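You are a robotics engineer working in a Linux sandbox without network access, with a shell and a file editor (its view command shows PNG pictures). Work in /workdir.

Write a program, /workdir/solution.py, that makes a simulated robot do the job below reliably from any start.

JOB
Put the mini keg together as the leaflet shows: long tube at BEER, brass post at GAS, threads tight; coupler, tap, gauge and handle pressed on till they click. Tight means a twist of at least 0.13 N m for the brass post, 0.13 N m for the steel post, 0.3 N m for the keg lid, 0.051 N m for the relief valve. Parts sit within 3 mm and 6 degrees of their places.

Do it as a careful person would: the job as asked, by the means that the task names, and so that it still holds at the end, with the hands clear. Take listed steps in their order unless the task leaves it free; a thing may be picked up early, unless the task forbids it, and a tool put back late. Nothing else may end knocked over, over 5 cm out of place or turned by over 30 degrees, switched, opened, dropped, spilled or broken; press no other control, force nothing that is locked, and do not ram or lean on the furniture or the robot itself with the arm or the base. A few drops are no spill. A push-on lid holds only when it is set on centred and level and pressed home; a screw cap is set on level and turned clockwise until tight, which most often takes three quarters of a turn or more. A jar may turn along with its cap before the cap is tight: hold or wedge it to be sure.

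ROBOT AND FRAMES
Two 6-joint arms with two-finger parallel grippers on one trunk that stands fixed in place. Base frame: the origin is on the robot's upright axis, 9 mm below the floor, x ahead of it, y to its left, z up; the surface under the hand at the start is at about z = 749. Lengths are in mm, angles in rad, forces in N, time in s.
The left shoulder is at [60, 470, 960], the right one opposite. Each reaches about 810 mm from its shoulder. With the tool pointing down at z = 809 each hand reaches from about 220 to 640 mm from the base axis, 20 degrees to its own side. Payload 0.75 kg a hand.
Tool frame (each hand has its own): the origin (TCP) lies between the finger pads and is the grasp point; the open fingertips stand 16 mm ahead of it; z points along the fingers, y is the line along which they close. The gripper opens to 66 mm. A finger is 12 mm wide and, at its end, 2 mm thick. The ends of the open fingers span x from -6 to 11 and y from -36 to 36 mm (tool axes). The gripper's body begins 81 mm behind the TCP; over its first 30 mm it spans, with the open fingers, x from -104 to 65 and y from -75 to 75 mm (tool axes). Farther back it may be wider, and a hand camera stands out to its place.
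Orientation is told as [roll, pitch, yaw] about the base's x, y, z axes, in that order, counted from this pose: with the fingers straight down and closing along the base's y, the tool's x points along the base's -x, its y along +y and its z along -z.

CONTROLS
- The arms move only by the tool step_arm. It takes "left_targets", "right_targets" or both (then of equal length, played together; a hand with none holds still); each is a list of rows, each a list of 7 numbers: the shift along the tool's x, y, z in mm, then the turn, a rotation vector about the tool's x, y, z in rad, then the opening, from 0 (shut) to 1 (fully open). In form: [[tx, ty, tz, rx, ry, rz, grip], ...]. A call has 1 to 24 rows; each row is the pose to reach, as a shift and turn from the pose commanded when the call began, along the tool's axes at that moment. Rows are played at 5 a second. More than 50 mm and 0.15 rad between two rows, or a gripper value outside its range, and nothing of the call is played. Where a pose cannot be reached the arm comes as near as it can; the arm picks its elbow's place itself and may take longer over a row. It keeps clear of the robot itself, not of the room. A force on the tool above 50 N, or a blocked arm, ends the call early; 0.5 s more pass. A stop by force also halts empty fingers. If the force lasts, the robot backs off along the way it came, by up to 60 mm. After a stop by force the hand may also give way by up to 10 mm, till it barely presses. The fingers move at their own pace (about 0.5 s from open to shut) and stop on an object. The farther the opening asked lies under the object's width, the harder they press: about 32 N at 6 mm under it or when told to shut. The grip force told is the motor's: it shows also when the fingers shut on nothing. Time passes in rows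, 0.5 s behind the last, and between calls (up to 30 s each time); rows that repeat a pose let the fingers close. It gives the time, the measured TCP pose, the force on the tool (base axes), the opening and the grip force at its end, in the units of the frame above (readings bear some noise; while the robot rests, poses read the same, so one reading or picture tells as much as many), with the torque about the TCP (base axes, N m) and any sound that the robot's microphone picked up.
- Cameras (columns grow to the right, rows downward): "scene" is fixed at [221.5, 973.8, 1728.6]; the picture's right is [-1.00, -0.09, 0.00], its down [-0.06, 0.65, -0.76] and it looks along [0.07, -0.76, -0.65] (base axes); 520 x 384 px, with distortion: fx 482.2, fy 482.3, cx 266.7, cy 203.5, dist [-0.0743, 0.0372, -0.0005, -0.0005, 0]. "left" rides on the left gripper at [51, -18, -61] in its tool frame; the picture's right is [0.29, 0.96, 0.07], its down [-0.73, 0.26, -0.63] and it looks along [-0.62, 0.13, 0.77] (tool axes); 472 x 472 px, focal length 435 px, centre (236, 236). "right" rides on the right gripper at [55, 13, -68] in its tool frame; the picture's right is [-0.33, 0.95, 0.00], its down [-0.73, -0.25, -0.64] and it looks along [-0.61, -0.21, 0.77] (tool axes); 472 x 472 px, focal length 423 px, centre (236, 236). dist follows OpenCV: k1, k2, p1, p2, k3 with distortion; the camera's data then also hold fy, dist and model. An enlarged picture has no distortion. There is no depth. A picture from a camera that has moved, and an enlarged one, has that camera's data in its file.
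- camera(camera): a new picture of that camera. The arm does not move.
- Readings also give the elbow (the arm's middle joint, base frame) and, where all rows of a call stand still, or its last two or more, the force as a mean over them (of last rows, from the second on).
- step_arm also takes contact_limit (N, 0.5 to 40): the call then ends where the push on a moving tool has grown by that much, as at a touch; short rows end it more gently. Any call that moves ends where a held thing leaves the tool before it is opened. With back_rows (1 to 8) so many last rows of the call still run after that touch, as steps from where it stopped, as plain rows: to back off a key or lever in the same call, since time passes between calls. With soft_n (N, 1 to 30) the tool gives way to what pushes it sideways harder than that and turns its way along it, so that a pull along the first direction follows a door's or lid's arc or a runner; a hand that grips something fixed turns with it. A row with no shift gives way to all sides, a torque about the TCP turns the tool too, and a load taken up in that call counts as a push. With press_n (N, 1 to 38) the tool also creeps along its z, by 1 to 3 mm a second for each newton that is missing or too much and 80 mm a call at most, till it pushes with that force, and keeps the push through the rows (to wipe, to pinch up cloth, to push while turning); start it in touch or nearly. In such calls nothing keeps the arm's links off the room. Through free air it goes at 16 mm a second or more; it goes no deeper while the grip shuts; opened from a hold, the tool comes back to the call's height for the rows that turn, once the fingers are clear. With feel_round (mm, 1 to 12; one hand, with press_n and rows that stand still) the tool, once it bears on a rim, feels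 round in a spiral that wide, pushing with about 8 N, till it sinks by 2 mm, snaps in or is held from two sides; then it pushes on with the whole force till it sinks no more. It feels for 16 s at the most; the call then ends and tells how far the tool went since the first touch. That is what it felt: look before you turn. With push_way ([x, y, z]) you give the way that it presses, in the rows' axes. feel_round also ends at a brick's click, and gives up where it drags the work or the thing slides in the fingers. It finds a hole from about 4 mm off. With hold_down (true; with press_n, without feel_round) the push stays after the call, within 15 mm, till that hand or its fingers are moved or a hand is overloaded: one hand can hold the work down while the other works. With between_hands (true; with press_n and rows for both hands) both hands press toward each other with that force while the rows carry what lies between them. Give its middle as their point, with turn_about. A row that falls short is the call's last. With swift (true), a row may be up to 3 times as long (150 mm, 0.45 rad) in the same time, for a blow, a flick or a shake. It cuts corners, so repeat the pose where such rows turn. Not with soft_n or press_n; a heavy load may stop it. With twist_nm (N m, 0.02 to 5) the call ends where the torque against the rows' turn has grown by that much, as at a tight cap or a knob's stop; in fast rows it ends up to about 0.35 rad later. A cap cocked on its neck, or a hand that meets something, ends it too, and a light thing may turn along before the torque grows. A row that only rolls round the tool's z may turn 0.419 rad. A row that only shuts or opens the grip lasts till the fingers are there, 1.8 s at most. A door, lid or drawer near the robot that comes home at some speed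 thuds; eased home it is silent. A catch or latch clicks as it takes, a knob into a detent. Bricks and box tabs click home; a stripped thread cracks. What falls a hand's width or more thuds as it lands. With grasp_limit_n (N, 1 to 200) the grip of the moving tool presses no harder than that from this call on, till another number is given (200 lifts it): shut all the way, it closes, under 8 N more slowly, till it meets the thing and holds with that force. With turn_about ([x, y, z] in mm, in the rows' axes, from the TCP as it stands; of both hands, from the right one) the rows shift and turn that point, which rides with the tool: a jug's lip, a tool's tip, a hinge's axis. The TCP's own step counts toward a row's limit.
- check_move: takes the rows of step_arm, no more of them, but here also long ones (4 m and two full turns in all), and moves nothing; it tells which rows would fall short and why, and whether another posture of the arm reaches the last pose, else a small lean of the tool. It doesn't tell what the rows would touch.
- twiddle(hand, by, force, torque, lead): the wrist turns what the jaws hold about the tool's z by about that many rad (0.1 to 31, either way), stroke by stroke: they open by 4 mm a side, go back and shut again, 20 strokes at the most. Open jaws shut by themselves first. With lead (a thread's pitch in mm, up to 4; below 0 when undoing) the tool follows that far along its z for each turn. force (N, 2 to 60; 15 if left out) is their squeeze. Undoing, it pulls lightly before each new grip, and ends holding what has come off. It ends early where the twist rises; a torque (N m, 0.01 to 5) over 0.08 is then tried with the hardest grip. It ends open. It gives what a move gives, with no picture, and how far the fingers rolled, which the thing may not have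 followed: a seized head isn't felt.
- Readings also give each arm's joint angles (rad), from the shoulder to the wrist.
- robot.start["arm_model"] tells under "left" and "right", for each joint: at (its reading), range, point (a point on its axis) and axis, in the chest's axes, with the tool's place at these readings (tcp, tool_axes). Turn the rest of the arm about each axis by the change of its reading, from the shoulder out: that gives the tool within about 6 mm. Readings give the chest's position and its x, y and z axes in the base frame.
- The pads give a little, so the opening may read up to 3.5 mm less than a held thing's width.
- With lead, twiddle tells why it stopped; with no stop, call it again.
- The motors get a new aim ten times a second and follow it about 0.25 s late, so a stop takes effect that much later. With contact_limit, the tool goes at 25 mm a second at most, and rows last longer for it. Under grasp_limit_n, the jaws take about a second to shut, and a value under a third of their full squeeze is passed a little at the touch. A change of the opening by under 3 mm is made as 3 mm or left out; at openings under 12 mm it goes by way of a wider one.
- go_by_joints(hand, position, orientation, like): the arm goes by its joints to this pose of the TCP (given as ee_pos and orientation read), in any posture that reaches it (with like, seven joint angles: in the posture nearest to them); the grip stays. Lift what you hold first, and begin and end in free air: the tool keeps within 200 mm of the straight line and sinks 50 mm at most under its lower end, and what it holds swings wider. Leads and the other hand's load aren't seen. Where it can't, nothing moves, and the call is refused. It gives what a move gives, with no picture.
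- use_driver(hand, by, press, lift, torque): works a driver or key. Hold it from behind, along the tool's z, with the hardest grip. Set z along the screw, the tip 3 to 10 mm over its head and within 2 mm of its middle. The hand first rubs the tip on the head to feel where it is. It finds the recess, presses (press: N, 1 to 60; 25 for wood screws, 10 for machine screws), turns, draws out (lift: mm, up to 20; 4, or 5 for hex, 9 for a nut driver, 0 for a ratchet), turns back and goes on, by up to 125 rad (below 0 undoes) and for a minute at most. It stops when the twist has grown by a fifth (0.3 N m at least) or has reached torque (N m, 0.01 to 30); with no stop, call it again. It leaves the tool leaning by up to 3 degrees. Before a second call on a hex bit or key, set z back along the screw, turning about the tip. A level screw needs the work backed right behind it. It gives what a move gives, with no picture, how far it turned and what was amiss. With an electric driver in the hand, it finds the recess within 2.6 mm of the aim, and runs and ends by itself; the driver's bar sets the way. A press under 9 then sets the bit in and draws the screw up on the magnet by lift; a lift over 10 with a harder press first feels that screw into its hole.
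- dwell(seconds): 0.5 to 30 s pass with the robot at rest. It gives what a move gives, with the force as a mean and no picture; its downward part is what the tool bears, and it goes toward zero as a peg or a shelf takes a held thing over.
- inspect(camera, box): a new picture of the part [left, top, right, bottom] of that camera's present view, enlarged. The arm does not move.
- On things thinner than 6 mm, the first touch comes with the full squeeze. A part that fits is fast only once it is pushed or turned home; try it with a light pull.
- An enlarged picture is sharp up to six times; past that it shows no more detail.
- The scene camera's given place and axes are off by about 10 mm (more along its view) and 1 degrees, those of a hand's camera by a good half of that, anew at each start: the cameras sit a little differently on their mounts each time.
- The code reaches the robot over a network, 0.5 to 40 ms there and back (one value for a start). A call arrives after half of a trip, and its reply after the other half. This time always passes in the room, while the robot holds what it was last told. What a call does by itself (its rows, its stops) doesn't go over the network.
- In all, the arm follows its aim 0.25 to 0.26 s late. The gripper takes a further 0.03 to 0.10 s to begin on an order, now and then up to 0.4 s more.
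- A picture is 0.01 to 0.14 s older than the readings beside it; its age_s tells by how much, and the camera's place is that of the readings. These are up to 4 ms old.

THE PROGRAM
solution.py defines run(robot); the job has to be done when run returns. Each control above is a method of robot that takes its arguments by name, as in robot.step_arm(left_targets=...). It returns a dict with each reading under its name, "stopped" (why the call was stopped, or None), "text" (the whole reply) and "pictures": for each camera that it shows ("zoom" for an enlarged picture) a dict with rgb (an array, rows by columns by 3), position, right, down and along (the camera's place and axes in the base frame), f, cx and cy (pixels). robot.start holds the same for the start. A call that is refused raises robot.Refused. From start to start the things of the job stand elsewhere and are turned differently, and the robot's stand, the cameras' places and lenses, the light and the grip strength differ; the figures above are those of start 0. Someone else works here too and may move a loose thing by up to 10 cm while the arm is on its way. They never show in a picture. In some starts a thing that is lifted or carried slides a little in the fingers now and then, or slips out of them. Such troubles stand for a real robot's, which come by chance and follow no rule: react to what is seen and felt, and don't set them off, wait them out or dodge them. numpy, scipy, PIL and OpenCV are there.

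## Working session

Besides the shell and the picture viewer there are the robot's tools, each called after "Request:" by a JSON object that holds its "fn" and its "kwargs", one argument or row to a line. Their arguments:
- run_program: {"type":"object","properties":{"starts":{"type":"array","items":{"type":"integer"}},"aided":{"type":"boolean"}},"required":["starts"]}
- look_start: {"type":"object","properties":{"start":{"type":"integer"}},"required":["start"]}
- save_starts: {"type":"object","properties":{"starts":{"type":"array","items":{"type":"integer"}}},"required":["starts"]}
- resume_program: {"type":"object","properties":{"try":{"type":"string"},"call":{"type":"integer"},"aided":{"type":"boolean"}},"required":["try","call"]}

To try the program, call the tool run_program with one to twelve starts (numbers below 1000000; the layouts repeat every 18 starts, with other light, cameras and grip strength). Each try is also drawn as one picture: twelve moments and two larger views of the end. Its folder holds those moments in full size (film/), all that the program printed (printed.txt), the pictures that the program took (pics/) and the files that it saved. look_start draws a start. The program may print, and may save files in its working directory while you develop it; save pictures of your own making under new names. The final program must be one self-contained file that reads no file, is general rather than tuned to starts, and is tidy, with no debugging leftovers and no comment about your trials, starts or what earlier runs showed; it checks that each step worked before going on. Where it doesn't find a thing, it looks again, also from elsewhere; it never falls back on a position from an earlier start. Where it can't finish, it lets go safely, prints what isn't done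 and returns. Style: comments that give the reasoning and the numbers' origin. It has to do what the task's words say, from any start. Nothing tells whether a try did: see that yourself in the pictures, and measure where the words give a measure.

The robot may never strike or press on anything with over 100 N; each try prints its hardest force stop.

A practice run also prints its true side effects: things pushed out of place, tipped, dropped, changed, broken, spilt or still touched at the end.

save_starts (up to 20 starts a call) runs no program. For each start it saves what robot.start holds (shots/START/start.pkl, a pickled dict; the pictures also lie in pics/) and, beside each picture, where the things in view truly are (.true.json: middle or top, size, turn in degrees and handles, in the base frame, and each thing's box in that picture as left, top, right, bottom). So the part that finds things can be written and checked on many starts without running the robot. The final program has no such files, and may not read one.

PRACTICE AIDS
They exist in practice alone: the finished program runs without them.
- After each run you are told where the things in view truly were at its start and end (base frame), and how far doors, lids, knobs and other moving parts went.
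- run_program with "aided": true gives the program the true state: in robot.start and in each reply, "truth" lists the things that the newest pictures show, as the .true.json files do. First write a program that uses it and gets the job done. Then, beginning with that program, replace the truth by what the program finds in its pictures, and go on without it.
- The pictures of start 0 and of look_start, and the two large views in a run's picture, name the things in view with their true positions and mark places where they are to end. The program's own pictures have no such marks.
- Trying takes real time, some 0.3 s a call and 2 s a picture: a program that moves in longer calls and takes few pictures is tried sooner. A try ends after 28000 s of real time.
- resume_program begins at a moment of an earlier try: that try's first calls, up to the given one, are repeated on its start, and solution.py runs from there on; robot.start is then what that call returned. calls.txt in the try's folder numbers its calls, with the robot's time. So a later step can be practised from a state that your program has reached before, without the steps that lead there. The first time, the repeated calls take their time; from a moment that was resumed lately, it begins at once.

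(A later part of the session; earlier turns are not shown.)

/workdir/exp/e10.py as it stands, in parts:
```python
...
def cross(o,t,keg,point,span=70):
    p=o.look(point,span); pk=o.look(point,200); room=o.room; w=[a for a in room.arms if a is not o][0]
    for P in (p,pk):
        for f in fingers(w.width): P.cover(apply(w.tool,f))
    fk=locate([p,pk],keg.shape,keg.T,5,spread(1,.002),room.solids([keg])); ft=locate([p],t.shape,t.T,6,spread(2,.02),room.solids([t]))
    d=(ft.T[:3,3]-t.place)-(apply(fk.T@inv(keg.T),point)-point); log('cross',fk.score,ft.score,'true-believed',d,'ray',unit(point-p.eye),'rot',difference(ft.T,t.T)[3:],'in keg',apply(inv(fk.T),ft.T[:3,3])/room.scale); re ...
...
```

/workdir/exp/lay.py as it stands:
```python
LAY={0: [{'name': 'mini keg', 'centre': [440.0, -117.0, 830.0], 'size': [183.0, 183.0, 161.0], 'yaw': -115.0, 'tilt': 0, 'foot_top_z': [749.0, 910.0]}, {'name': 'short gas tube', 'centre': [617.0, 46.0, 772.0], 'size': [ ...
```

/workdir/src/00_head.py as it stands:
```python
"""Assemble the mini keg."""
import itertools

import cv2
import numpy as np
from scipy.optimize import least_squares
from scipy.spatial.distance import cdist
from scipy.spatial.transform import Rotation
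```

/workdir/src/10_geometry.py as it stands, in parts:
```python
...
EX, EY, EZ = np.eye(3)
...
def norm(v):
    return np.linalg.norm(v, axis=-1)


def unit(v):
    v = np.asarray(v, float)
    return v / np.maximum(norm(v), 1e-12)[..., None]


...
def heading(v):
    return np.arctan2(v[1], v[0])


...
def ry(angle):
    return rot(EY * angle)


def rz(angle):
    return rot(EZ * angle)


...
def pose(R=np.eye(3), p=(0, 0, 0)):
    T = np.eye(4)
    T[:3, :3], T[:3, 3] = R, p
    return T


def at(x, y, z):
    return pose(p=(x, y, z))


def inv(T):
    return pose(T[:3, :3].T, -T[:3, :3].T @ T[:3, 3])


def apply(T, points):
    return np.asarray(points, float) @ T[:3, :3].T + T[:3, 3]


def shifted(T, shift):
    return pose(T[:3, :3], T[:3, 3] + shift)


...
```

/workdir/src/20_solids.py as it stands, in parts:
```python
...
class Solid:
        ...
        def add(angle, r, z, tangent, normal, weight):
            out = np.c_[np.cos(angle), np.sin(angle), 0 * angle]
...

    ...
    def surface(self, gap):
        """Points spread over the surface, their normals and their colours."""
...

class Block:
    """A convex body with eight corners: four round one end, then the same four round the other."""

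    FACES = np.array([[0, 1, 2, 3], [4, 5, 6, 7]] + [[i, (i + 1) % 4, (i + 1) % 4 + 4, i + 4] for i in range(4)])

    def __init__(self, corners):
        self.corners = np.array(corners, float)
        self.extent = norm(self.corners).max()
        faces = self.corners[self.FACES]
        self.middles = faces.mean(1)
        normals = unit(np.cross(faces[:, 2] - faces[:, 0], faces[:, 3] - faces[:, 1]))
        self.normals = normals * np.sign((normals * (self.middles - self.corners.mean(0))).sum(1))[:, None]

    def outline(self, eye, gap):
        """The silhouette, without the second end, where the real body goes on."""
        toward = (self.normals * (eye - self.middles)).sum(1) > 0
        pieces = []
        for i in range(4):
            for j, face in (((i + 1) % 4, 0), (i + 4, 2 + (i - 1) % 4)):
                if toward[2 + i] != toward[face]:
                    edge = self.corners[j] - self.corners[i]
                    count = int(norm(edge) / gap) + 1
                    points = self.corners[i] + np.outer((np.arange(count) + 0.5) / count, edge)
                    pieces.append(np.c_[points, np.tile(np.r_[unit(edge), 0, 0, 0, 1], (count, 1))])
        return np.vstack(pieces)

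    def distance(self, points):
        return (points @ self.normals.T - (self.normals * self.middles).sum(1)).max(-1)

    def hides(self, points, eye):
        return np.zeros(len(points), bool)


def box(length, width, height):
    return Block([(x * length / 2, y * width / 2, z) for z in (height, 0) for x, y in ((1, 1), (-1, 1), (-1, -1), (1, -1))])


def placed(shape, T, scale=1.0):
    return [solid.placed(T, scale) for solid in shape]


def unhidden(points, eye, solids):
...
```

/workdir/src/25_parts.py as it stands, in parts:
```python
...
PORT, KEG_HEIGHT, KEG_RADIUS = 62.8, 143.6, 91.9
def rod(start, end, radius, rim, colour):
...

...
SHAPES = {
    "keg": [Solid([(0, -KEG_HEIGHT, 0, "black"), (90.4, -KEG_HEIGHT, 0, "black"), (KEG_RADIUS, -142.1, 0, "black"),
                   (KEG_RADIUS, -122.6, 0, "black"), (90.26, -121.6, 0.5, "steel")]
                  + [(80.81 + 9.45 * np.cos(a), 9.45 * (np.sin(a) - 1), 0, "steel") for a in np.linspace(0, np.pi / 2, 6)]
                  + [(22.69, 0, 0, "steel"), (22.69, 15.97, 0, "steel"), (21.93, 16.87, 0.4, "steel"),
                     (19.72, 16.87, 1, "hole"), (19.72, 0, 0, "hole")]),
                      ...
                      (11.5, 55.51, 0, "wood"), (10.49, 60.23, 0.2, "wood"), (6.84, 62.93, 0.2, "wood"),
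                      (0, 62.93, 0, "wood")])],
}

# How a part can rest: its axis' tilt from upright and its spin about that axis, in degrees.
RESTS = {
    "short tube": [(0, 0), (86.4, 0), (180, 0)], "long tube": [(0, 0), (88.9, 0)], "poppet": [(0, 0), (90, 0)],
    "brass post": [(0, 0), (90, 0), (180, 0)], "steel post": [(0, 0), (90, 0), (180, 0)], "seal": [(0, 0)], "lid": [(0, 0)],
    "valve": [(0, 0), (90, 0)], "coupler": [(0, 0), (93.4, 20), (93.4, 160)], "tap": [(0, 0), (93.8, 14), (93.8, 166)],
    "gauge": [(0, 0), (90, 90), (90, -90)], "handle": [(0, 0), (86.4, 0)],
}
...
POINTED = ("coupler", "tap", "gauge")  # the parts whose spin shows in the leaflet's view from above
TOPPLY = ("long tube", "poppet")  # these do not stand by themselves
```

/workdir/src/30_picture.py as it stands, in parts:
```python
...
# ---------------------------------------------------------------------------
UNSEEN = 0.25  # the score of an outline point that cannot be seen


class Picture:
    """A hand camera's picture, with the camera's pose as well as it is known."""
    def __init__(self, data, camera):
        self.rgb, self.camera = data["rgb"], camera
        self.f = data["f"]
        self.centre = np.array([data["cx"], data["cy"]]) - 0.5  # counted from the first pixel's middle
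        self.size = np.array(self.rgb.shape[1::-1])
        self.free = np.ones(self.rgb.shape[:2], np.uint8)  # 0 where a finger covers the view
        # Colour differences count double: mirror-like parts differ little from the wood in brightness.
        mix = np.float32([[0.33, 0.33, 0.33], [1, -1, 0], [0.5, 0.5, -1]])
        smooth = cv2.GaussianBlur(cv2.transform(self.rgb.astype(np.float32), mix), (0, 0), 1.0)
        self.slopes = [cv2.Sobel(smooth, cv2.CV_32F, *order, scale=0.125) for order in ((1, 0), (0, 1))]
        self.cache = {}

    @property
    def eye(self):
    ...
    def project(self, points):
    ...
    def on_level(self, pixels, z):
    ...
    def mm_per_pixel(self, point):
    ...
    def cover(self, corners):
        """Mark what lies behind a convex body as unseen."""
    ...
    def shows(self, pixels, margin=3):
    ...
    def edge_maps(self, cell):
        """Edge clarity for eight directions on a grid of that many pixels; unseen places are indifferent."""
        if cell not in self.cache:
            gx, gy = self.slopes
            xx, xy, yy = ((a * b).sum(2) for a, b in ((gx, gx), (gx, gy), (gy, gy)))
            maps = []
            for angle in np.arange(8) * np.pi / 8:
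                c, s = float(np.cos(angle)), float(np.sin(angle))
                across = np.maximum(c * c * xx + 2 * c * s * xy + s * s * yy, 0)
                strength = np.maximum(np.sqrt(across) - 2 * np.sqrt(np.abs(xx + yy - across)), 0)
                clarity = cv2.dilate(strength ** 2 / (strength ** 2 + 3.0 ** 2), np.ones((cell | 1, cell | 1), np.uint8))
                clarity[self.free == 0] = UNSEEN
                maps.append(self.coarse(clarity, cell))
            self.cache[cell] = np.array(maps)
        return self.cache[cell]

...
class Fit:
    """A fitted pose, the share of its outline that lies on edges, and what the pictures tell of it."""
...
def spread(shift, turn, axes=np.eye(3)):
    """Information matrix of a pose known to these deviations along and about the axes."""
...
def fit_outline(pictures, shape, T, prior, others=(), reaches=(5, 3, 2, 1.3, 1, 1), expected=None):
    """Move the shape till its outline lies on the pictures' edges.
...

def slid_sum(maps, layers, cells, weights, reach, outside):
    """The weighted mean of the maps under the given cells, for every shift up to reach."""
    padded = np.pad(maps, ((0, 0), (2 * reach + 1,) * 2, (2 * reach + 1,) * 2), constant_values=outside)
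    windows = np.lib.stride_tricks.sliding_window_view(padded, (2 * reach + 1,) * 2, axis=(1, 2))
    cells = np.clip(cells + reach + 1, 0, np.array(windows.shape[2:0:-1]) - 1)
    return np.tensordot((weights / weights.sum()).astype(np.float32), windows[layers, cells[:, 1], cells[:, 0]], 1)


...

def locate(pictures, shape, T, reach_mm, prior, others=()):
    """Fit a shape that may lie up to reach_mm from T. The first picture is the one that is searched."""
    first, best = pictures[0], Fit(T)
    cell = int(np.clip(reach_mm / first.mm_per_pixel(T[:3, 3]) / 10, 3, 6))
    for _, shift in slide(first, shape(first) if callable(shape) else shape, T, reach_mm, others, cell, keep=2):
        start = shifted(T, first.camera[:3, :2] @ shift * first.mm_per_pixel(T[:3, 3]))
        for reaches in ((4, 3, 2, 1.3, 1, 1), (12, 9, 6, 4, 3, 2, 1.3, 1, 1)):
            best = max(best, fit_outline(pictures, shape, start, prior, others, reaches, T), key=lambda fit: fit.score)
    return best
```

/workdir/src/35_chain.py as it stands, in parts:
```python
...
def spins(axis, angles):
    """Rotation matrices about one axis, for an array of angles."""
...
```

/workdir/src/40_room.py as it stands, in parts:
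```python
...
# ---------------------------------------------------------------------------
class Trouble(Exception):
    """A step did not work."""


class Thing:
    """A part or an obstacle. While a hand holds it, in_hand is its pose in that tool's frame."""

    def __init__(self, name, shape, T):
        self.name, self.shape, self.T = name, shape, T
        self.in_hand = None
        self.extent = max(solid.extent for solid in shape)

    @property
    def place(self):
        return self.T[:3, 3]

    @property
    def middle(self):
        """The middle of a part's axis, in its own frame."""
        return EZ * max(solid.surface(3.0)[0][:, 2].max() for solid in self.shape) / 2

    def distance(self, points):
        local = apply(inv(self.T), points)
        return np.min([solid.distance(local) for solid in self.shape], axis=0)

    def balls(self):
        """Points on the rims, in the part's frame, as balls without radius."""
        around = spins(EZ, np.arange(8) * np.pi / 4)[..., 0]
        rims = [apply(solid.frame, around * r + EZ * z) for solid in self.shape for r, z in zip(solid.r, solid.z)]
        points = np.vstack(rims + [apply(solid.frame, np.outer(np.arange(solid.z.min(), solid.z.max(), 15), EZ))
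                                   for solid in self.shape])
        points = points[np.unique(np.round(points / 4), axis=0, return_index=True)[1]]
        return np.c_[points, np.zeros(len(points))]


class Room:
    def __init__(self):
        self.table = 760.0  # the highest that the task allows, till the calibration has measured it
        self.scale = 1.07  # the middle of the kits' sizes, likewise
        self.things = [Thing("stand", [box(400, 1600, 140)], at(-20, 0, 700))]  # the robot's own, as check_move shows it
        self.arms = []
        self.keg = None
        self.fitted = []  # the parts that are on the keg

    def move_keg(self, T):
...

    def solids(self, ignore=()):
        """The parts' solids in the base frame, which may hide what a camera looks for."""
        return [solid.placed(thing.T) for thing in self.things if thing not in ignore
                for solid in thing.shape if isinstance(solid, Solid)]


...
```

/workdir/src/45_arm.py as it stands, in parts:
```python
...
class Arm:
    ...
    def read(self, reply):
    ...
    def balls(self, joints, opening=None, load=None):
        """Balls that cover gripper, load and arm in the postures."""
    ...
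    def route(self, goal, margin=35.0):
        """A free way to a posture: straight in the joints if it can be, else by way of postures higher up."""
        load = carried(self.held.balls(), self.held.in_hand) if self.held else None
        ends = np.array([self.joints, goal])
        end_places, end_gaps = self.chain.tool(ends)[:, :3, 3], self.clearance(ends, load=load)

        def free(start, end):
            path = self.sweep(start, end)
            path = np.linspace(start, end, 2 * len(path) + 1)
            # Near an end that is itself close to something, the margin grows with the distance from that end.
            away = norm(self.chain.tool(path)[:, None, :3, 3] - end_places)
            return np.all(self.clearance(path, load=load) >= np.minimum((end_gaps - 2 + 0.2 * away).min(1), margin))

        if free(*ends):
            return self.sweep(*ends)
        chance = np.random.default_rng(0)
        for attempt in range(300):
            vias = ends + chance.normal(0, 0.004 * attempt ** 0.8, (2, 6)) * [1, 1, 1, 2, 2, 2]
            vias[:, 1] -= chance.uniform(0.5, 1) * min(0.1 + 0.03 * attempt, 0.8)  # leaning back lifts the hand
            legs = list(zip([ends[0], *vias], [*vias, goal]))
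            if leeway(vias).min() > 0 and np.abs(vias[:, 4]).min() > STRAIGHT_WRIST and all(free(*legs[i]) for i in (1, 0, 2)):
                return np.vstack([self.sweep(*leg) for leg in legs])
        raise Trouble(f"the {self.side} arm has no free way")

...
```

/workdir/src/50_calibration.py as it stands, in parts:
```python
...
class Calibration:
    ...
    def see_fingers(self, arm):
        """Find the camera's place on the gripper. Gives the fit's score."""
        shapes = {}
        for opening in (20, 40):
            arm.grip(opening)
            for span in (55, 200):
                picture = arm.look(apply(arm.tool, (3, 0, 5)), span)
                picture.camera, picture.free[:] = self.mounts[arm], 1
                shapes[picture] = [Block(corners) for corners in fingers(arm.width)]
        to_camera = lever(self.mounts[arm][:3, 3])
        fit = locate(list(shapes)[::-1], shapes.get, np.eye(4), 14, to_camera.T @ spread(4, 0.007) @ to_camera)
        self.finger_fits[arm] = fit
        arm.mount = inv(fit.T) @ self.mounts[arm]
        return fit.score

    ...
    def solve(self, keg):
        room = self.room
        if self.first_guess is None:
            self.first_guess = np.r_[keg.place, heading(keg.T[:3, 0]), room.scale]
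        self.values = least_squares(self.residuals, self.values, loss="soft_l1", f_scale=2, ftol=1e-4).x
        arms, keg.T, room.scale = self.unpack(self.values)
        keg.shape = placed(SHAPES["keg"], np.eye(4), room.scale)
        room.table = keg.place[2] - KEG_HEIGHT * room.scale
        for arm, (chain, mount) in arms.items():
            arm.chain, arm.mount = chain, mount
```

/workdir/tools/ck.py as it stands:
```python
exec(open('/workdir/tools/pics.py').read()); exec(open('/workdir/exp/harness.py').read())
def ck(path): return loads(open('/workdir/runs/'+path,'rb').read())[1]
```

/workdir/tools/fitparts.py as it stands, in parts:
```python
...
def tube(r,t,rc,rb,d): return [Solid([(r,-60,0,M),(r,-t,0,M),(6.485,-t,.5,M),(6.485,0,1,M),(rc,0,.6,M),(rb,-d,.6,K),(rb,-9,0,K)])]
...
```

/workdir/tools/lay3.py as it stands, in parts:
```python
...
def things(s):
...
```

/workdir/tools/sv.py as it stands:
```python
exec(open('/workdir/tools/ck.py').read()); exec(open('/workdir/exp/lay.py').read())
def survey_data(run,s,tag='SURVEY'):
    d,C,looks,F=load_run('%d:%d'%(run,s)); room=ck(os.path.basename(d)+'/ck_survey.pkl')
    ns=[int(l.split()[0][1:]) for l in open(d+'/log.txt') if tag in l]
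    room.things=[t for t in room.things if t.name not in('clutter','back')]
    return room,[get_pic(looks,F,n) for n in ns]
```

View /tmp/m.png

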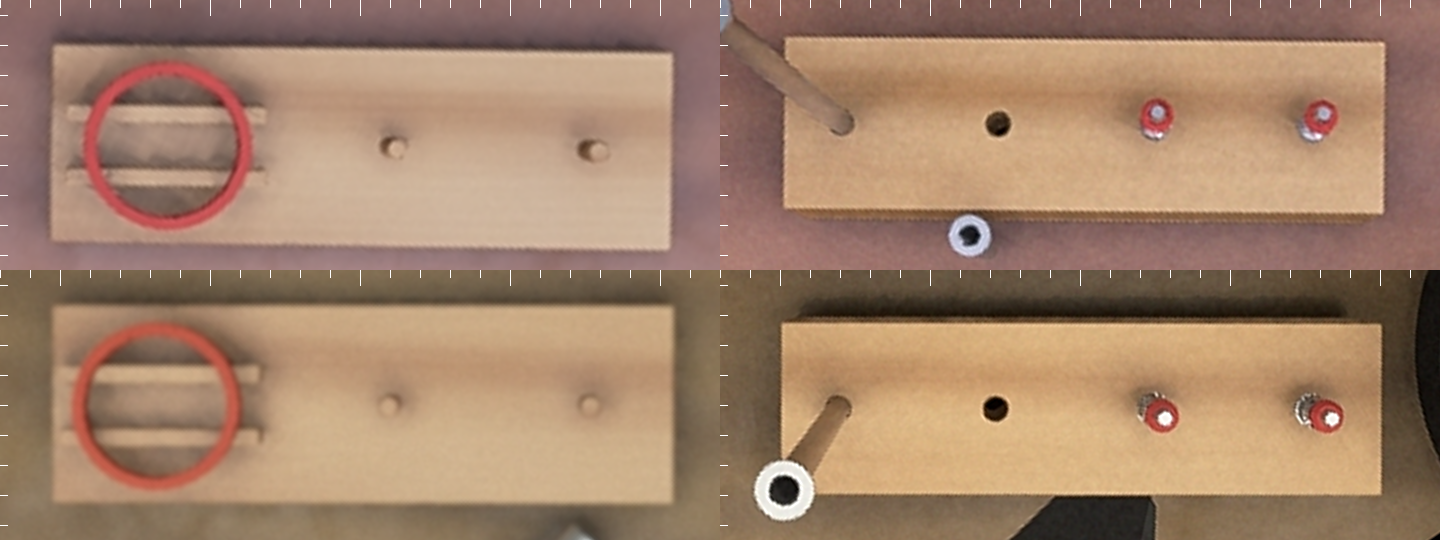

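```bash
cd /workdir && mkdir -p old && cp -r src old/src_ctx3 && python3 - <<'E'
import re
def sub(p,a,b):
    s=open(p).read(); assert a in s,(p,a); open(p,'w').write(s.replace(a,b))
s=open('src/20_solids.py').read()
i,j=s.index('class Block:'),s.index('def placed(shape')
s=s[:i]+'''class Block:
    """A convex body with eight corners: four round one end, then the same four round the other.

    Of a stub, such as a black fingertip, only the silhouette shows, and it goes on past the second end.
    """

    FACES = np.array([[0, 1, 2, 3], [4, 5, 6, 7]] + [[i, (i + 1) % 4, (i + 1) % 4 + 4, i + 4] for i in range(4)])

    def __init__(self, corners, stub=False):
        self.corners, self.stub = np.array(corners, float), stub
        self.extent = norm(self.corners).max()
        faces = self.corners[self.FACES]
        middles = faces.mean(1)
        normals = unit(np.cross(faces[:, 2] - faces[:, 0], faces[:, 3] - faces[:, 1]))
        self.normals = normals * np.sign((normals * (middles - self.corners.mean(0))).sum(1))[:, None]
        self.levels = (self.normals * middles).sum(1)

    def placed(self, T, scale=1.0):
        return Block(apply(T, self.corners * scale), self.stub)

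    def outline(self, eye, gap):
        toward = self.normals @ eye > self.levels
        pieces = []
        for i in range(4):
            edges = [(i, (i + 1) % 4, 0), (i, i + 4, 2 + (i - 1) % 4), (i + 4, (i + 1) % 4 + 4, 1)]
            for start, end, face in edges[:2] if self.stub else edges:
                if toward[2 + i] != toward[face] or toward[face] and not self.stub:
                    edge = self.corners[end] - self.corners[start]
                    count = int(norm(edge) / gap) + 1
                    points = self.corners[start] + np.outer((np.arange(count) + 0.5) / count, edge)
                    pieces.append(np.c_[points, np.tile(np.r_[unit(edge), 0, 0, 0, 1], (count, 1))])
        return np.vstack(pieces)

    def distance(self, points):
        return (points @ self.normals.T - self.levels).max(-1)

    def hides(self, points, eye):
        outside = points @ self.normals.T - self.levels + 0.3  # taken smaller, so that it does not hide its own edges
        rate = (eye - points) @ self.normals.T
        crossing = -outside / np.where(rate == 0, 1e-12, rate)
        return np.where(rate < 0, crossing, 0).max(1, initial=0) < np.where(rate < 0, 1, crossing).min(1, initial=1)


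def box(length, width, height, x=0.0, y=0.0):
    return Block([(x + i * length / 2, y + j * width / 2, z) for z in (height, 0) for i, j in ((1, 1), (-1, 1), (-1, -1), (1, -1))])


'''+s[j:]
open('src/20_solids.py','w').write(s)
sub('src/50_calibration.py','Block(corners) for','Block(corners, stub=True) for')
sub('src/25_parts.py','''                      (0, 62.93, 0, "wood")])],
}''','''                      (0, 62.93, 0, "wood")])],
    "rack": [box(199.7, 57, 28.5)],
    "board": [box(209.1, 66.6, 9.5), box(65, 4.7, 17, -66, 10.5), box(65, 4.7, 17, -66, -10.5),
              rod((10, 0, 9.5), (10, 0, 19), 3.8, 1, "wood"), rod((76, 0, 9.5), (76, 0, 19), 3.8, 1, "wood")],
}
SLOTS = (-78, -26, 26, 78)  # the rack's holes
RACKED = {"short tube": 4, "long tube": 4, "poppet": 23}  # how high over the table these stand in them''')
sub('src/00_head.py','from scipy.optimize','from scipy import ndimage\nfrom scipy.optimize')
s=open('src/30_picture.py').read()
i,j=s.index('def slid_sum'),s.index('def locate(')
s=s[:i]+'''def slide_scores(picture, shape, T, reach, others, cell):
    """How well the outline lies on edges when it is slid over the picture, by up to reach cells each way."""
    _, pixels, normals, weights = picture.outline(shape, T, others, gap_px=1.6 * cell)
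    if weights.sum() < 4:
        return np.full((2 * reach + 1,) * 2, UNSEEN, np.float32)
    layers = np.round(np.arctan2(normals[:, 1], normals[:, 0]) * 8 / np.pi).astype(int) % 8
    windows = np.lib.stride_tricks.sliding_window_view(picture.edge_maps(cell), (2 * reach + 1,) * 2, axis=(1, 2))
    columns, rows = ((pixels + 0.5) // cell).astype(int).T + FARTHEST_SLIDE + 1 - reach
    return np.tensordot((weights / weights.sum()).astype(np.float32), windows[layers, rows, columns], 1)


def slide(picture, shape, T, reach_mm, others=(), cell=3, keep=1):
    """Slide the outline over the picture. Gives the best scores with their shifts in pixels."""
    reach = int(min(reach_mm / picture.mm_per_pixel(T[:3, 3]) / cell + 1, FARTHEST_SLIDE))
    scores = slide_scores(picture, shape, T, reach, others, cell)
    rows, columns = np.nonzero(scores == cv2.dilate(scores, np.ones((5, 5), np.uint8)))
    order = np.argsort(1e-5 * np.hypot(rows - reach, columns - reach) - scores[rows, columns])[:keep]
    return [(scores[rows[i], columns[i]], cell * np.array([columns[i] - reach, rows[i] - reach])) for i in order]


'''+s[j:]
s=s.replace('''            self.cache[cell] = np.array(maps)
''','''            self.cache[cell] = np.array([np.pad(layer, FARTHEST_SLIDE + 1, constant_values=UNSEEN) for layer in maps])
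''').replace('''cannot be seen

''','''cannot be seen
FARTHEST_SLIDE = 45  # in cells; farther off, an outline's perspective no longer holds

''',1)
open('src/30_picture.py','w').write(s)

s=open('src/40_room.py').read()
i,j=s.index('class Thing:'),s.index('class Room:')
s=s[:i]+'''class Thing:
    """A part or an obstacle. While a hand holds it, in_hand is its pose in that tool's frame."""

    def __init__(self, name, shape, T=np.eye(4)):
        self.name, self.shape, self.T = name, shape, T
        self.in_hand = None
        self.extent = max(solid.extent for solid in shape)

    @property
    def place(self):
        return self.T[:3, 3]

    def distance(self, points):
        local = apply(inv(self.T), points)
        return np.min([solid.distance(local) for solid in self.shape], axis=0)


def sized(name, scale):
    return placed(SHAPES[name], np.eye(4), scale)


class Part(Thing):
    def __init__(self, name, scale):
        super().__init__(name, sized(name, scale))
        self.skin, self.normals, self.colours = map(np.concatenate, zip(*[solid.surface(1.2) for solid in self.shape]))
        self.length = SHAPES_LENGTH(self)
        self.middle = EZ * self.length / 2
        # Points on the rims and along the axis stand for the part when it is carried past things.
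        around = spins(EZ, np.arange(8) * np.pi / 4)[..., 0]
        points = np.vstack([apply(solid.frame, np.vstack([around * r + EZ * z for r, z in zip(solid.r, solid.z)]
                                                         + [EZ * z for z in np.arange(solid.z.min(), solid.z.max(), 15)]))
                            for solid in self.shape])
        points = points[np.unique(np.round(points / 4), axis=0, return_index=True)[1]]
        self.balls = np.c_[points, np.zeros(len(points))]
        # Its resting poses on the level z = 0, with the middle of its axis over the origin.
        turns = [ry(tilt) @ rz(spin) for tilt, spin in np.radians(RESTS[name])]
        self.rests = [pose(R, [-R[0, 2] * self.length / 2, 0, -(self.skin @ R[2]).min()]) for R in turns]

    @property
    def centre(self):
        return apply(self.T, self.middle)


'''.replace('SHAPES_LENGTH(self)','self.skin[:, 2].max()')+s[j:]
s=s.replace('''        self.fitted = []  # the parts that are on the keg
''','''        self.holders = []  # the rack and the drying board
        self.loose = []  # the parts still to be fitted; those that have been found are also among the things
        self.fitted = []  # the parts that are on the keg
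        self.top = None  # where the table's top is
''')
s=s.replace('''        """The parts' solids in the base frame, which may hide what a camera looks for."""
        return [solid.placed(thing.T) for thing in self.things if thing not in ignore
                for solid in thing.shape if isinstance(solid, Solid)]''','''        """The solids, in the base frame, that may hide what a camera looks for near the point."""
        return [solid.placed(thing.T) for thing in self.things if thing not in ignore and thing.name in SHAPES
                and (thing is self.keg or thing.distance(point) < 70) for solid in thing.shape]''').replace('def solids(self, ignore=()):','def solids(self, point, ignore=()):')
open('src/40_room.py','w').write(s)
sub('src/45_arm.py','self.held.balls()','self.held.balls')
sub('src/50_calibration.py','placed(SHAPES["keg"], np.eye(4), room.scale)','sized("keg", room.scale)')
E
cat > src/57_survey.py <<'E'
# ---------------------------------------------------------------------------
# The survey: a map of the table from a dozen views, on which all that is not
# bare wood stands out.
# ---------------------------------------------------------------------------
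CELL = 4.0
GRID = np.stack(np.meshgrid(np.arange(150, 900, CELL), np.arange(-800, 800, CELL), 0.0, indexing="ij"), -1)[:, :, 0]


def on_grid(image, points):
    index = np.clip(np.round((points[..., :2] - GRID[0, 0, :2]) / CELL), 0, np.array(GRID.shape[:2]) - 1).astype(int)
    return image[index[..., 0], index[..., 1]]


def distance_to(mask):
    return CELL * ndimage.distance_transform_edt(~mask)


def sample(image, pixels):
    index = np.clip(np.round(pixels), 0, np.array(image.shape[1::-1]) - 1).astype(int)
    return image[index[..., 1], index[..., 0]]


def log_colours(picture):
    return np.log(cv2.GaussianBlur(picture.rgb.astype(np.float32), (0, 0), 1.2) + 8)


def hue(logs):
    """Red against green and green against blue, which light and shade leave alone."""
    return -np.diff(logs, axis=-1)


def bare_wood(picture, wood):
    """The pixels that show the table: the largest smooth patch of its hue, and patches of just that colour."""
    logs = log_colours(picture)
    slope = np.sqrt((picture.slopes[0] ** 2 + picture.slopes[1] ** 2).sum(2))
    smooth = (slope < 2.2 + 2 * np.median(slope)) & (norm(hue(logs) - wood) < 0.03 + 0.5 * norm(wood)) & (picture.free > 0)
    labels, count = ndimage.label(ndimage.binary_opening(smooth, iterations=2))
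    areas = np.bincount(labels.ravel())
    patches = sorted((k for k in range(1, count + 1) if areas[k] > 600), key=lambda k: -areas[k])
    colours = [np.median(logs[labels == k], 0) for k in patches]
    return np.isin(labels, [k for k, colour in zip(patches, colours) if np.abs(colour - colours[0]).max() < 0.12 or areas[k] > 3e4])


class Backdrop:
    """What ends the bare table on the far side, the leaflet or the wall, as an obstacle 300 mm high.

    The leaflet leans back by 30 degrees; 24 are granted, counted from the nearest foot within 60 mm.
    """

    extent = np.inf

    def __init__(self, behind):
        x = GRID[..., :1]
        foot = ndimage.minimum_filter1d(np.where(behind, x[..., 0], x.max()).min(0), int(120 / CELL))
        z = np.arange(0, 400, 2 * CELL)
        solid = behind[..., None] & (x > foot[:, None] + 0.45 * z) & (z < 300)
        self.field = ndimage.distance_transform_edt(~solid[::2, ::2]).astype(np.float32) * 2 * CELL - CELL

    def distance(self, points):
        index = np.clip(np.round((points - GRID[0, 0]) / (2 * CELL)), 0, np.array(self.field.shape) - 1).astype(int)
        return self.field[index[..., 0], index[..., 1], index[..., 2]]


class TableMap:
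    HEIGHTS = (4, 14, 47)  # of lying tubes, of the other lying parts, and of the flange of a standing short tube

    def __init__(self, room, pictures):
        self.room, self.pictures = room, pictures
        points = GRID + EZ * (room.table + np.reshape(self.HEIGHTS, (-1, 1, 1, 1)))
        keg_skin = apply(room.keg.T, room.keg.shape[0].surface(8.0)[0])
        middle = (np.abs(GRID[..., 0] - 400) < 150) & (np.abs(GRID[..., 1]) < 450)  # table, however the robot stands
        views, hues = [], {}
        for picture in pictures:
            picture.cover(keg_skin)  # its wall mirrors the wood
            pixels = picture.project(points)
            views.append((pixels, picture.shows(pixels)))
            hues.setdefault(picture.f, []).append(hue(sample(log_colours(picture), pixels[0][middle & views[-1][1][0]])))
        bare = np.any([shown & sample(bare_wood(picture, np.median(np.vstack(hues[picture.f]), 0)), pixels)
                       for picture, (pixels, shown) in zip(pictures, views)], 0)
        looks = np.sum([shown for _, shown in views], 0)
        by_keg = norm((GRID - room.keg.place)[..., :2]) < KEG_RADIUS * room.scale + 10
        # Nothing of the job but the keg is 110 mm wide.
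        broad = ndimage.minimum_filter(~bare[0] & ~by_keg, int(110 / CELL), mode="nearest")
        broad = ndimage.maximum_filter(broad, int(110 / CELL), mode="nearest")
        broad = ndimage.binary_dilation(broad, iterations=8, mask=~bare[0] & ~by_keg)
        self.behind = np.maximum.accumulate(broad & (GRID[..., 0] > 450), axis=0)
        top = np.zeros(by_keg.shape, np.uint8)
        labels = ndimage.label(bare[0])[0]
        largest = labels == 1 + np.bincount(labels.ravel(), minlength=2)[1:].argmax()
        cv2.fillConvexPoly(top, cv2.convexHull(np.argwhere(largest)[:, ::-1].astype(np.int32)), 1)
        self.top = (top > 0) & ~self.behind
        self.filled = ~bare & (looks > np.reshape([0, 0, 1], (-1, 1, 1))) & (distance_to(~self.top) > 10) & ~by_keg
        self.filled[0] |= (looks[0] == 0) & (distance_to(~self.top) > 10) & ~by_keg

    def find_holder(self, holder):
        """Fit the rack or the board where the map has a patch of its size. Gives whether it is there."""
        room, found = self.room, []
        half = holder.shape[0].corners[0, :2]
        window = np.moveaxis(np.mgrid[-36:37, -36:37], 0, -1) * CELL
        for yaw in np.arange(0, np.pi, 0.06):
            outside = (np.abs(window @ rz(yaw)[:2, :2]) - half).max(-1)
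            inner, outer = outside < 0, (outside > 6) & (outside < 16)
            match = cv2.filter2D(self.filled[0].astype(np.float32), -1, inner / inner.sum() - 0.5 * outer / outer.sum())
            peaks = (match == ndimage.maximum_filter(match, 31)) & (match > 0.5)
            found += [(value, yaw, point + EZ * room.table) for value, point in zip(match[peaks], GRID[peaks])]
        fits = [Fit(holder.T)]
        while found and len(fits) < 8:
            _, yaw, point = max(found, key=lambda peak: peak[0])
            found = [peak for peak in found if norm(peak[2] - point) > 40]
            near = sorted(self.pictures, key=lambda picture: norm(picture.project(point) - picture.centre))[:4]
            fit = locate(near, holder.shape[:1], pose(rz(yaw), point), 15, spread([10, 10, 0.3], [0.002, 0.002, 0.1]))
            fits += [fit_outline(near, holder.shape, fit.T @ pose(rz(turn)), spread([2, 2, 0.3], [0.002, 0.002, 0.02]), (), (2, 1.3, 1))
                     for turn in (0, np.pi)]
        best = max(fits, key=lambda fit: fit.score)
        log("holder", holder.name, np.array([fit.score for fit in fits]), best.T[:3, 3], heading(best.T[:3, 0]))
        holder.T = best.T
        return best.score > 0.5

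    def spots(self, known):
        """Points on the table that cover, to 20 mm, all that the known things don't account for."""
        heights = self.room.table + np.reshape(self.HEIGHTS, (-1, 1, 1, 1))
        left = self.filled.copy()
        for thing in known:
            margin = np.broadcast_to(5 + 0.25 * (heights[..., 0] - self.room.table), left.shape)[left]
            points = np.broadcast_to(GRID, left.shape + (3,))[left]
            left[left] = np.min([thing.distance(points + EZ * (self.room.table + z)) for z in (5, 20, 45)], 0) > margin
        left = ndimage.binary_opening(left.any(0), np.ones((2, 2)))
        spots = []
        while left.any() and len(spots) < 40:
            weight = ndimage.gaussian_filter(left.astype(float), 12 / CELL)
            spot = GRID[np.unravel_index(weight.argmax(), weight.shape)]
            spots.append(spot + EZ * self.room.table)
            left &= norm(GRID - spot) > 42
        return spots
E
cat >> tools/sv.py <<'E'
def log(*a): print(*[round(float(x),3) if isinstance(x,(float,np.floating)) else x for x in a])
TN={'short gas tube':'short tube','long dip tube':'long tube','poppet':'poppet','brass post':'brass post','steel post':'steel post','lid seal':'seal','keg lid':'lid','relief valve':'valve','gas coupler':'coupler','beer tap':'tap','pressure gauge':'gauge','tap handle':'handle'}
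def show_map(M,spots,s,room):
    im=np.zeros(GRID.shape[:2]+(3,),np.uint8); im[M.top]=60; im[M.behind]=(90,40,40)
    for k in range(3): im[...,k][M.filled[k]]=255
    im=cv2.resize(im,None,fx=4/3,fy=4/3,interpolation=cv2.INTER_NEAREST); px=lambda p:(int((p[1]+800)/3),int((p[0]-150)/3))
    for p in spots: cv2.circle(im,px(p),9,(0,255,255),1)
    return im[::-1,::-1]
E
cat > /tmp/a.py <<'E'
exec(open('/workdir/tools/sv.py').read())
ims=[]
for s in range(9):
    room,P=survey_data(32,s); t0=time.time(); M=TableMap(room,P); H=[Thing(n,sized(n,room.scale)) for n in('rack','board')]
    for h in H: M.find_holder(h)
    sp=M.spots(H); ims.append(show_map(M,sp,s,room))
    print(s,len(sp),round(time.time()-t0,1),[t['yaw'] for t in LAY[s] if 'board' in t['name']],[(TN[t['name']],int(d)) for t in LAY[s] if t['name'] in TN for d in [norm(np.array(sp)[:,:2]-t['centre'][:2]).min()] if d>12 and TN[t['name']] not in('poppet','long tube','seal')])
cv2.imwrite('/tmp/m.png',np.vstack([np.hstack(ims[i:i+3]) for i in(0,3,6)]))
E
python3 /tmp/a.py
```

```text
holder rack [0.    0.681 0.681 0.419 0.419 0.007 0.007 0.086 0.086] [495.051 121.581 749.42 ] -1.215
holder board [0.    0.516 0.663 0.159 0.157 0.102 0.098 0.007 0.008] [ 436.229 -438.015  748.764] -1.698
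0 31 1.8 [-97.0] [('tap', 17), ('handle', 12)]
holder rack [0.    0.757 0.757 0.363 0.363 0.023 0.023] [576.244  23.09  740.549] -1.478
holder board [0.    0.532 0.655 0.281 0.283 0.045 0.045] [ 465.933 -421.25   739.806] -1.589
1 40 1.5 [-91.0] [('tap', 23)]
holder rack [0.    0.756 0.756 0.363 0.363 0.328 0.328 0.107 0.107] [452.222 300.622 732.646] -1.775
holder board [0.    0.492 0.645 0.325 0.348 0.286 0.291 0.291 0.289] [ 503.584 -233.944  732.026] -1.639
2 39 1.7 [-94.0] [('short tube', 72), ('tap', 13), ('valve', 105)]
holder rack [0.    0.771 0.771 0.346 0.346 0.127 0.127] [527.639 253.185 747.61 ] -1.626
holder board [0.    0.529 0.681 0.318 0.33  0.09  0.095] [ 517.952 -288.722  748.284] -1.345
3 33 1.6 [-77.0] [('coupler', 14), ('tap', 14)]
holder rack [0.    0.752 0.752 0.388 0.388 0.067 0.067 0.083 0.083] [485.307 300.974 731.164] -1.294
holder board [0.    0.488 0.659 0.281 0.3   0.095 0.099] [ 486.128 -229.19   730.801] -1.54
4 40 1.6 [-88.0] [('tap', 17), ('handle', 13)]
holder rack [0.    0.788 0.788 0.294 0.294 0.085 0.085 0.125 0.125] [593.926 333.226 737.195] 1.226
holder board [0.    0.319 0.337 0.545 0.679 0.4   0.338 0.055 0.058] [ 401.516 -133.751  736.465] -1.713
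5 40 1.9 [-99.0] [('tap', 13)]
holder rack [0.    0.763 0.763 0.363 0.363 0.024 0.024 0.03  0.03 ] [570.665 147.922 741.903] 1.508
holder board [0.    0.578 0.723 0.297 0.322 0.022 0.022 0.015 0.015] [ 529.576 -449.751  742.776] -1.636
6 40 1.8 [-93.0] [('short tube', 170), ('tap', 14), ('handle', 16)]
holder rack [0.    0.751 0.751 0.404 0.404 0.215 0.215 0.254 0.254] [551.048 290.153 734.826] -1.375
holder board [0.    0.566 0.712 0.281 0.289 0.193 0.192 0.195 0.182] [ 508.    -240.568  734.505] -1.306
7 40 2.0 [-75.0] [('short tube', 79), ('tap', 14)]
holder rack [0.    0.806 0.806 0.314 0.314 0.227 0.227 0.073 0.073] [506.339 161.173 732.88 ] 0.701
holder board [0.    0.573 0.689 0.306 0.287 0.182 0.16  0.031 0.031] [ 403.346 -404.405  732.488] -1.83
8 40 1.9 [-105.0] [('coupler', 17), ('gauge', 20), ('handle', 20)]
```

View /tmp/m.png

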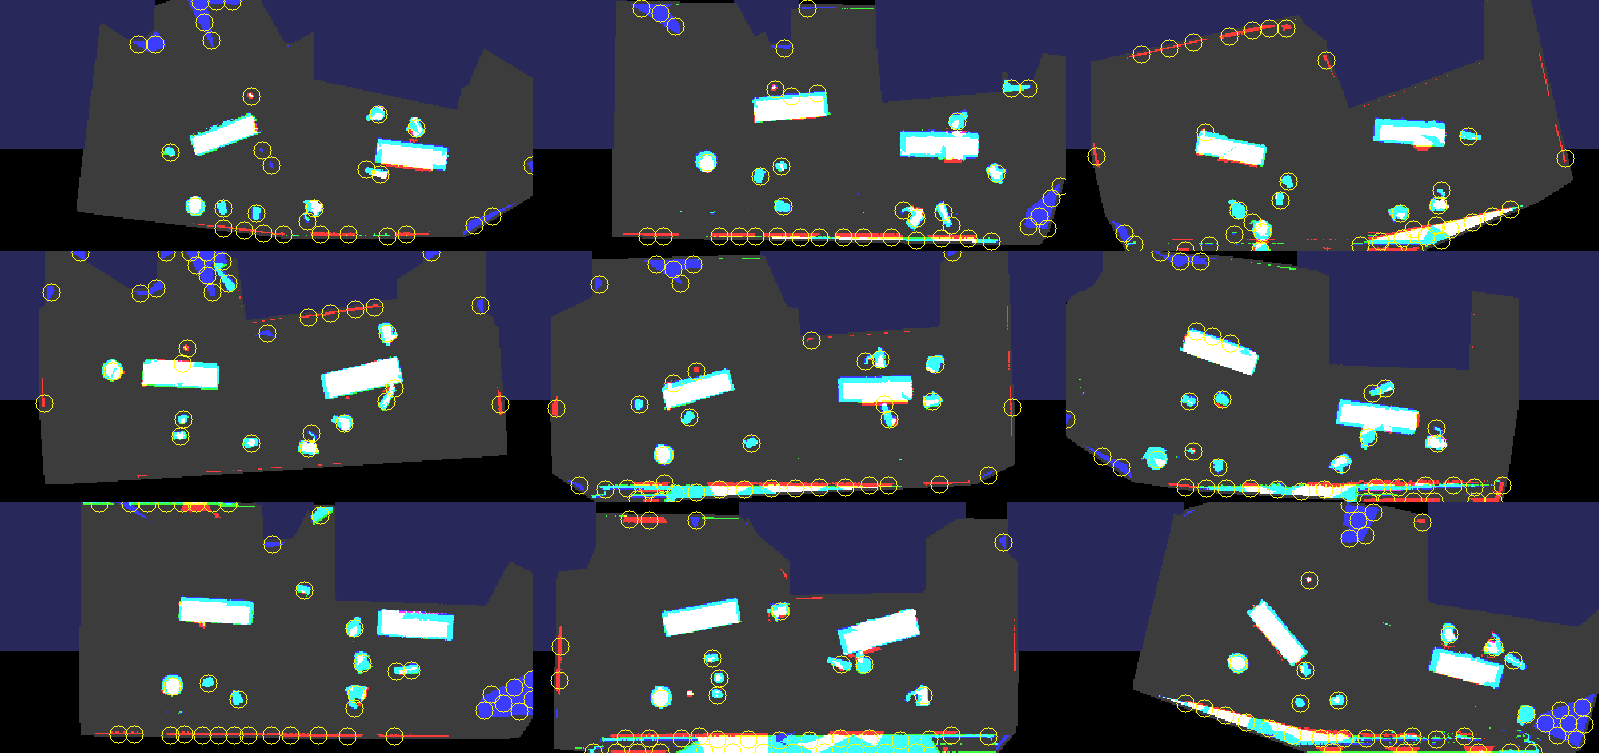

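```bash
cd /workdir && python3 - <<'E'
s=open('src/57_survey.py').read()
i,j=s.index('class TableMap:'),s.index('    def find_holder')
s=s[:i]+'''class TableMap:
    def __init__(self, room, pictures):
        self.room, self.pictures = room, pictures
        middle = GRID[(np.abs(GRID[..., 0] - 400) < 150) & (np.abs(GRID[..., 1]) < 450)]  # table, however the robot stands
        hues = {}
        for picture in pictures:
            picture.cover(apply(room.keg.T, room.keg.shape[0].surface(8.0)[0]))  # its wall mirrors the wood
            pixels = picture.project(middle + EZ * room.table)
            hues.setdefault(picture.f, []).append(hue(sample(log_colours(picture), pixels[picture.shows(pixels)])))
        self.woods = [bare_wood(picture, np.median(np.vstack(hues[picture.f]), 0)) for picture in pictures]
        bare = self.level(4)[0] & (GRID[..., 0] > STAND)
        self.by_keg = norm((GRID - room.keg.place)[..., :2]) < KEG_RADIUS * room.scale + 10
        self.covered = ~bare & ~self.by_keg
        side = int(110 / CELL)  # nothing of the job but the keg is that broad
        broad = ndimage.maximum_filter(ndimage.minimum_filter(self.covered, side, mode="nearest"), side, mode="nearest")
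        broad = ndimage.binary_dilation(broad, iterations=8, mask=self.covered)
        self.behind = np.maximum.accumulate(broad & (GRID[..., 0] > 450), axis=0)
        labels, top = ndimage.label(ndimage.binary_opening(bare, iterations=3))[0], np.zeros(bare.shape, np.uint8)
        if not labels.any():
            raise Trouble("the table is not seen")
        largest = labels == 1 + np.bincount(labels.ravel())[1:].argmax()
        cv2.fillConvexPoly(top, cv2.convexHull(np.argwhere(largest)[:, ::-1].astype(np.int32)), 1)
        self.top = (top > 0) & ~self.behind
        self.covered &= self.top

    def level(self, height, backing=None):
        """At that height: where some view sees through to bare wood, and how many views there are against the backing."""
        bare, looks = False, 0
        for picture, wood in zip(self.pictures, self.woods):
            pixels = picture.project(GRID + EZ * (self.room.table + height))
            shown = picture.shows(pixels)
            if backing is not None:
                shown &= on_grid(backing, picture.on_level(pixels, self.room.table))
            bare, looks = bare | shown & sample(wood, pixels), looks + shown
        return bare, looks

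'''+s[j:]
s=s.replace('self.filled[0].astype','self.covered.astype')
s=s[:s.index('    def spots(')]+'''    def spots(self):
        """Points on the table near all that the known things don't account for, the likeliest parts first."""
        room, inside = self.room, distance_to(~self.top)
        for picture, holder in itertools.product(self.pictures, room.holders):
            picture.cover(apply(holder.T, holder.shape[0].corners))
        weight = np.zeros(inside.shape)
        # The heights of a lying tube, of the other lying parts and of the flange of a standing short tube.
        for height, views in ((4, 1), (14, 1), (44, 2)):
            bare, looks = self.level(height * room.scale, inside > 8)
            weight += ~bare * np.clip(looks - views + 1, 0, 2)
        weight *= np.clip((inside - 10) / 40, 0, 1) * ~self.by_keg
        for thing in room.things:
            if isinstance(thing, Part) and thing not in room.fitted:
                weight[cdist(GRID[..., :2].reshape(-1, 2), apply(thing.T, thing.balls[::4, :3])[:, :2]).min(1).reshape(weight.shape) < 16] = 0
        spots = []
        while len(spots) < 40:
            near = ndimage.gaussian_filter(weight, 12 / CELL)
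            if near.max() < 0.04:
                break
            spots.append(GRID[np.unravel_index(near.argmax(), near.shape)] + EZ * room.table)
            weight[norm((GRID - spots[-1])[..., :2]) < 42] = 0
        return spots
'''
# colour helpers move to the recognition section
i,j=s.index('def sample('),s.index('def bare_wood(')
helpers=s[i:j]; s=s[:i]+s[j:]
open('src/57_survey.py','w').write(s)
r=open('src/40_room.py').read()
r=r.replace('class Trouble','STAND = 185.0  # the robot\'s own platform reaches this far ahead, as check_move shows\n\n\nclass Trouble',1).replace('''at(-20, 0, 700))]  # the robot's own, as check_move shows it''','at(STAND - 205, 0, 700))]')
open('src/40_room.py','w').write(r)
open('src/55_recognise.py','w').write('''# ---------------------------------------------------------------------------
# Telling which part lies at a spot, and how.
# ---------------------------------------------------------------------------
'''+helpers+'''def ramp(value, start, end):
    return np.clip((value - start) / (end - start), 0, 1)


def colour_match(pictures, part, T, others):
    """The share of the part's visible surface that has its colour."""
    pick = slice(None, None, len(part.skin) // 300 + 1)
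    points, normals, names = part.skin[pick] + 0.2 * part.normals[pick], part.normals[pick], part.colours[pick]
    matches, weights = [], []
    for picture in pictures:
        eye, pixels = apply(inv(T), picture.eye), picture.project(apply(T, points))
        logs = sample(log_colours(picture), pixels)
        red, yellow = hue(logs).T
        plain = ramp(np.hypot(red, yellow), 0.4, 0.2)
        light = logs[:, 1] - np.median(log_colours(picture)[::8, ::8, 1])
        likeness = {"red": ramp(red, 0.45, 0.8), "blue": ramp(-red - yellow, 0.4, 0.8), "wood": ramp(red, 0.25, 0.45),
                    "brass": ramp(yellow, 0.45, 0.8) * ramp(red, 0.8, 0.6), "steel": plain, "white": plain * ramp(light, -0.3, 0),
                    "grey": plain * ramp(light, -0.7, -0.3), "black": plain * ramp(light, 0.2, -0.1)}
        facing = (unit(eye - points) * normals).sum(1)
        # Steel shows its own colour only where it mirrors the ceiling, not the table.
        mirrored = (2 * facing[:, None] * normals - unit(eye - points)) @ T[2, :3]
        telling = (facing > 0.3) & (names != "hole") & ((names != "steel") | (mirrored > 0.1)) & picture.shows(pixels)
        telling[telling] = unhidden(points[telling], eye, part.shape) & unhidden(apply(T, points[telling]), picture.eye, others)
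        for name in set(names[telling]):
            matches.append(likeness[name][telling & (names == name)].mean())
            weights.append(np.sum(telling & (names == name)) ** 0.5)  # so a small patch of another colour still counts
    return np.average(matches, weights=weights) if matches else 0.0


def resting_places(room, part, foot, reach):
    """The part's resting poses near the point foot, each with the heights that it may have there."""
    tops = {0.0}
    for holder in room.holders:
        tops |= {block.corners[0, 2] for block in holder.shape
                 if isinstance(block, Block) and block.distance(apply(inv(holder.T), foot)) < reach}
    for rest in part.rests:
        upright = rest[2, 2] > 0.99
        heights = set() if upright and part.name in TOPPLY else set(tops)
        if upright and part.name in RACKED and max(tops) > 25:
            heights.add(RACKED[part.name] * room.scale)
        turn = 2 * np.pi if part.name in POINTED or abs(rest[2, 2]) < 0.99 else 1.0 if "post" in part.name else 0.01
        for yaw in np.arange(0, turn, min(0.25, 11 / part.length)) if heights else ():
            yield pose(rz(yaw), foot) @ rest, sorted(heights)


def recognise(room, pictures, part, foot, reach):
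    """The best fit of the part within reach of the point foot. Its score is that of outline and colour together."""
    others = room.solids(foot, [part])
    cells = [int(np.clip(2.2 / picture.mm_per_pixel(foot), 3, 9)) for picture in pictures]
    steps = np.linspace(-reach, reach, int(reach * 1.5))
    offsets = np.array(list(itertools.product(steps, steps, [0])))
    starts = []
    for T, heights in resting_places(room, part, foot, reach):
        T, shifts = shifted(T, EZ * heights[0]), np.vstack([offsets + EZ * (height - heights[0]) for height in heights])
        middle, total = apply(T, part.middle), 0
        for picture, cell in zip(pictures, cells):
            slides = (picture.project(middle + shifts) - picture.project(middle)) / cell
            far = int(min(np.abs(slides).max() + 1, FARTHEST_SLIDE))
            total = total + sample(slide_scores(picture, part.shape, T, far, (), cell), slides + far) / len(pictures)
        starts.append((total.max(), shifted(T, shifts[total.argmax()])))
    starts = sorted(starts, key=lambda start: -start[0])[:10]
    starts = [(score * (0.3 + 0.7 * colour_match(pictures, part, T, others)), T) for score, T in starts]
    best = Fit(part.T)
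    for score, T in sorted(starts, key=lambda start: -start[0])[:3]:
        if score > 0.2:
            fit = fit_outline(pictures, part.shape, T, spread([5, 5, 0.7], [0.03, 0.03, 0.2]), others, (7, 5, 3, 2, 1.3, 1, 1))
            fit.parts = score, fit.score, colour_match(pictures, part, fit.T, others)
            fit.score *= 0.3 + 0.7 * colour_match(pictures, part, fit.T, others)
            best = max(best, fit, key=lambda fit: fit.score)
    return best
''')
p='src/55_recognise.py'; s=open(p).read()
s=s.replace('''def log_colours(picture):
    return np.log(cv2.GaussianBlur(picture.rgb.astype(np.float32), (0, 0), 1.2) + 8)


''','').replace('log_colours(picture)','picture.logs'); open(p,'w').write(s)
p='src/57_survey.py'; s=open(p).read().replace('    logs = log_colours(picture)\n','    logs = picture.logs\n').replace('log_colours(picture)','picture.logs'); open(p,'w').write(s)
p='src/30_picture.py'; s=open(p).read().replace('''        self.cache = {}
''','''        self.logs = np.log(cv2.GaussianBlur(self.rgb.astype(np.float32), (0, 0), 1.2) + 8)
        self.cache = {}
''',1); open(p,'w').write(s)
E
sed -i 's/sp=M.spots(H)/room.holders=H; room.fitted=[]; sp=M.spots()/; s/int(d)) for/int(d),int(norm(np.array(sp)[:,:2]-t["centre"][:2]).argmin())) for/; s/if d>12 and/if (d>15 or "short" in t["name"]) and/' /tmp/a.py; python3 /tmp/a.py | grep -v holder
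```

```text
Traceback (most recent call last):
  File "/tmp/a.py", line 6, in <module>
    room.holders=H; room.fitted=[]; sp=M.spots(); ims.append(show_map(M,sp,s,room))
                                                             ~~~~~~~~^^^^^^^^^^^^^
  File "<string>", line 11, in show_map
AttributeError: 'TableMap' object has no attribute 'filled'
```

```bash
cd /workdir && sed -i 's/    for k in range(3): im\[...,k\]\[M.filled\[k\]\]=255/    im[M.covered]=255/' tools/sv.py && python3 /tmp/a.py | grep -v holder
```

```text
0 20 2.1 [-97.0] [('short tube', 3, 8), ('tap', 20, 2)]
1 23 1.9 [-91.0] [('short tube', 9, 8), ('tap', 23, 3), ('gauge', 19, 2)]
2 13 1.6 [-94.0] [('short tube', 38, 9), ('valve', 17, 8), ('lid', 18, 1)]
3 23 2.0 [-77.0] [('short tube', 4, 12)]
4 22 1.9 [-88.0] [('short tube', 4, 9), ('tap', 18, 2)]
5 25 2.2 [-99.0] [('short tube', 6, 8), ('tap', 15, 0), ('lid', 21, 3)]
6 31 1.8 [-93.0] [('short tube', 7, 16), ('tap', 24, 3)]
7 32 1.8 [-75.0] [('short tube', 1, 8)]
8 20 2.1 [-105.0] [('short tube', 11, 8), ('gauge', 24, 7), ('handle', 20, 4)]
```

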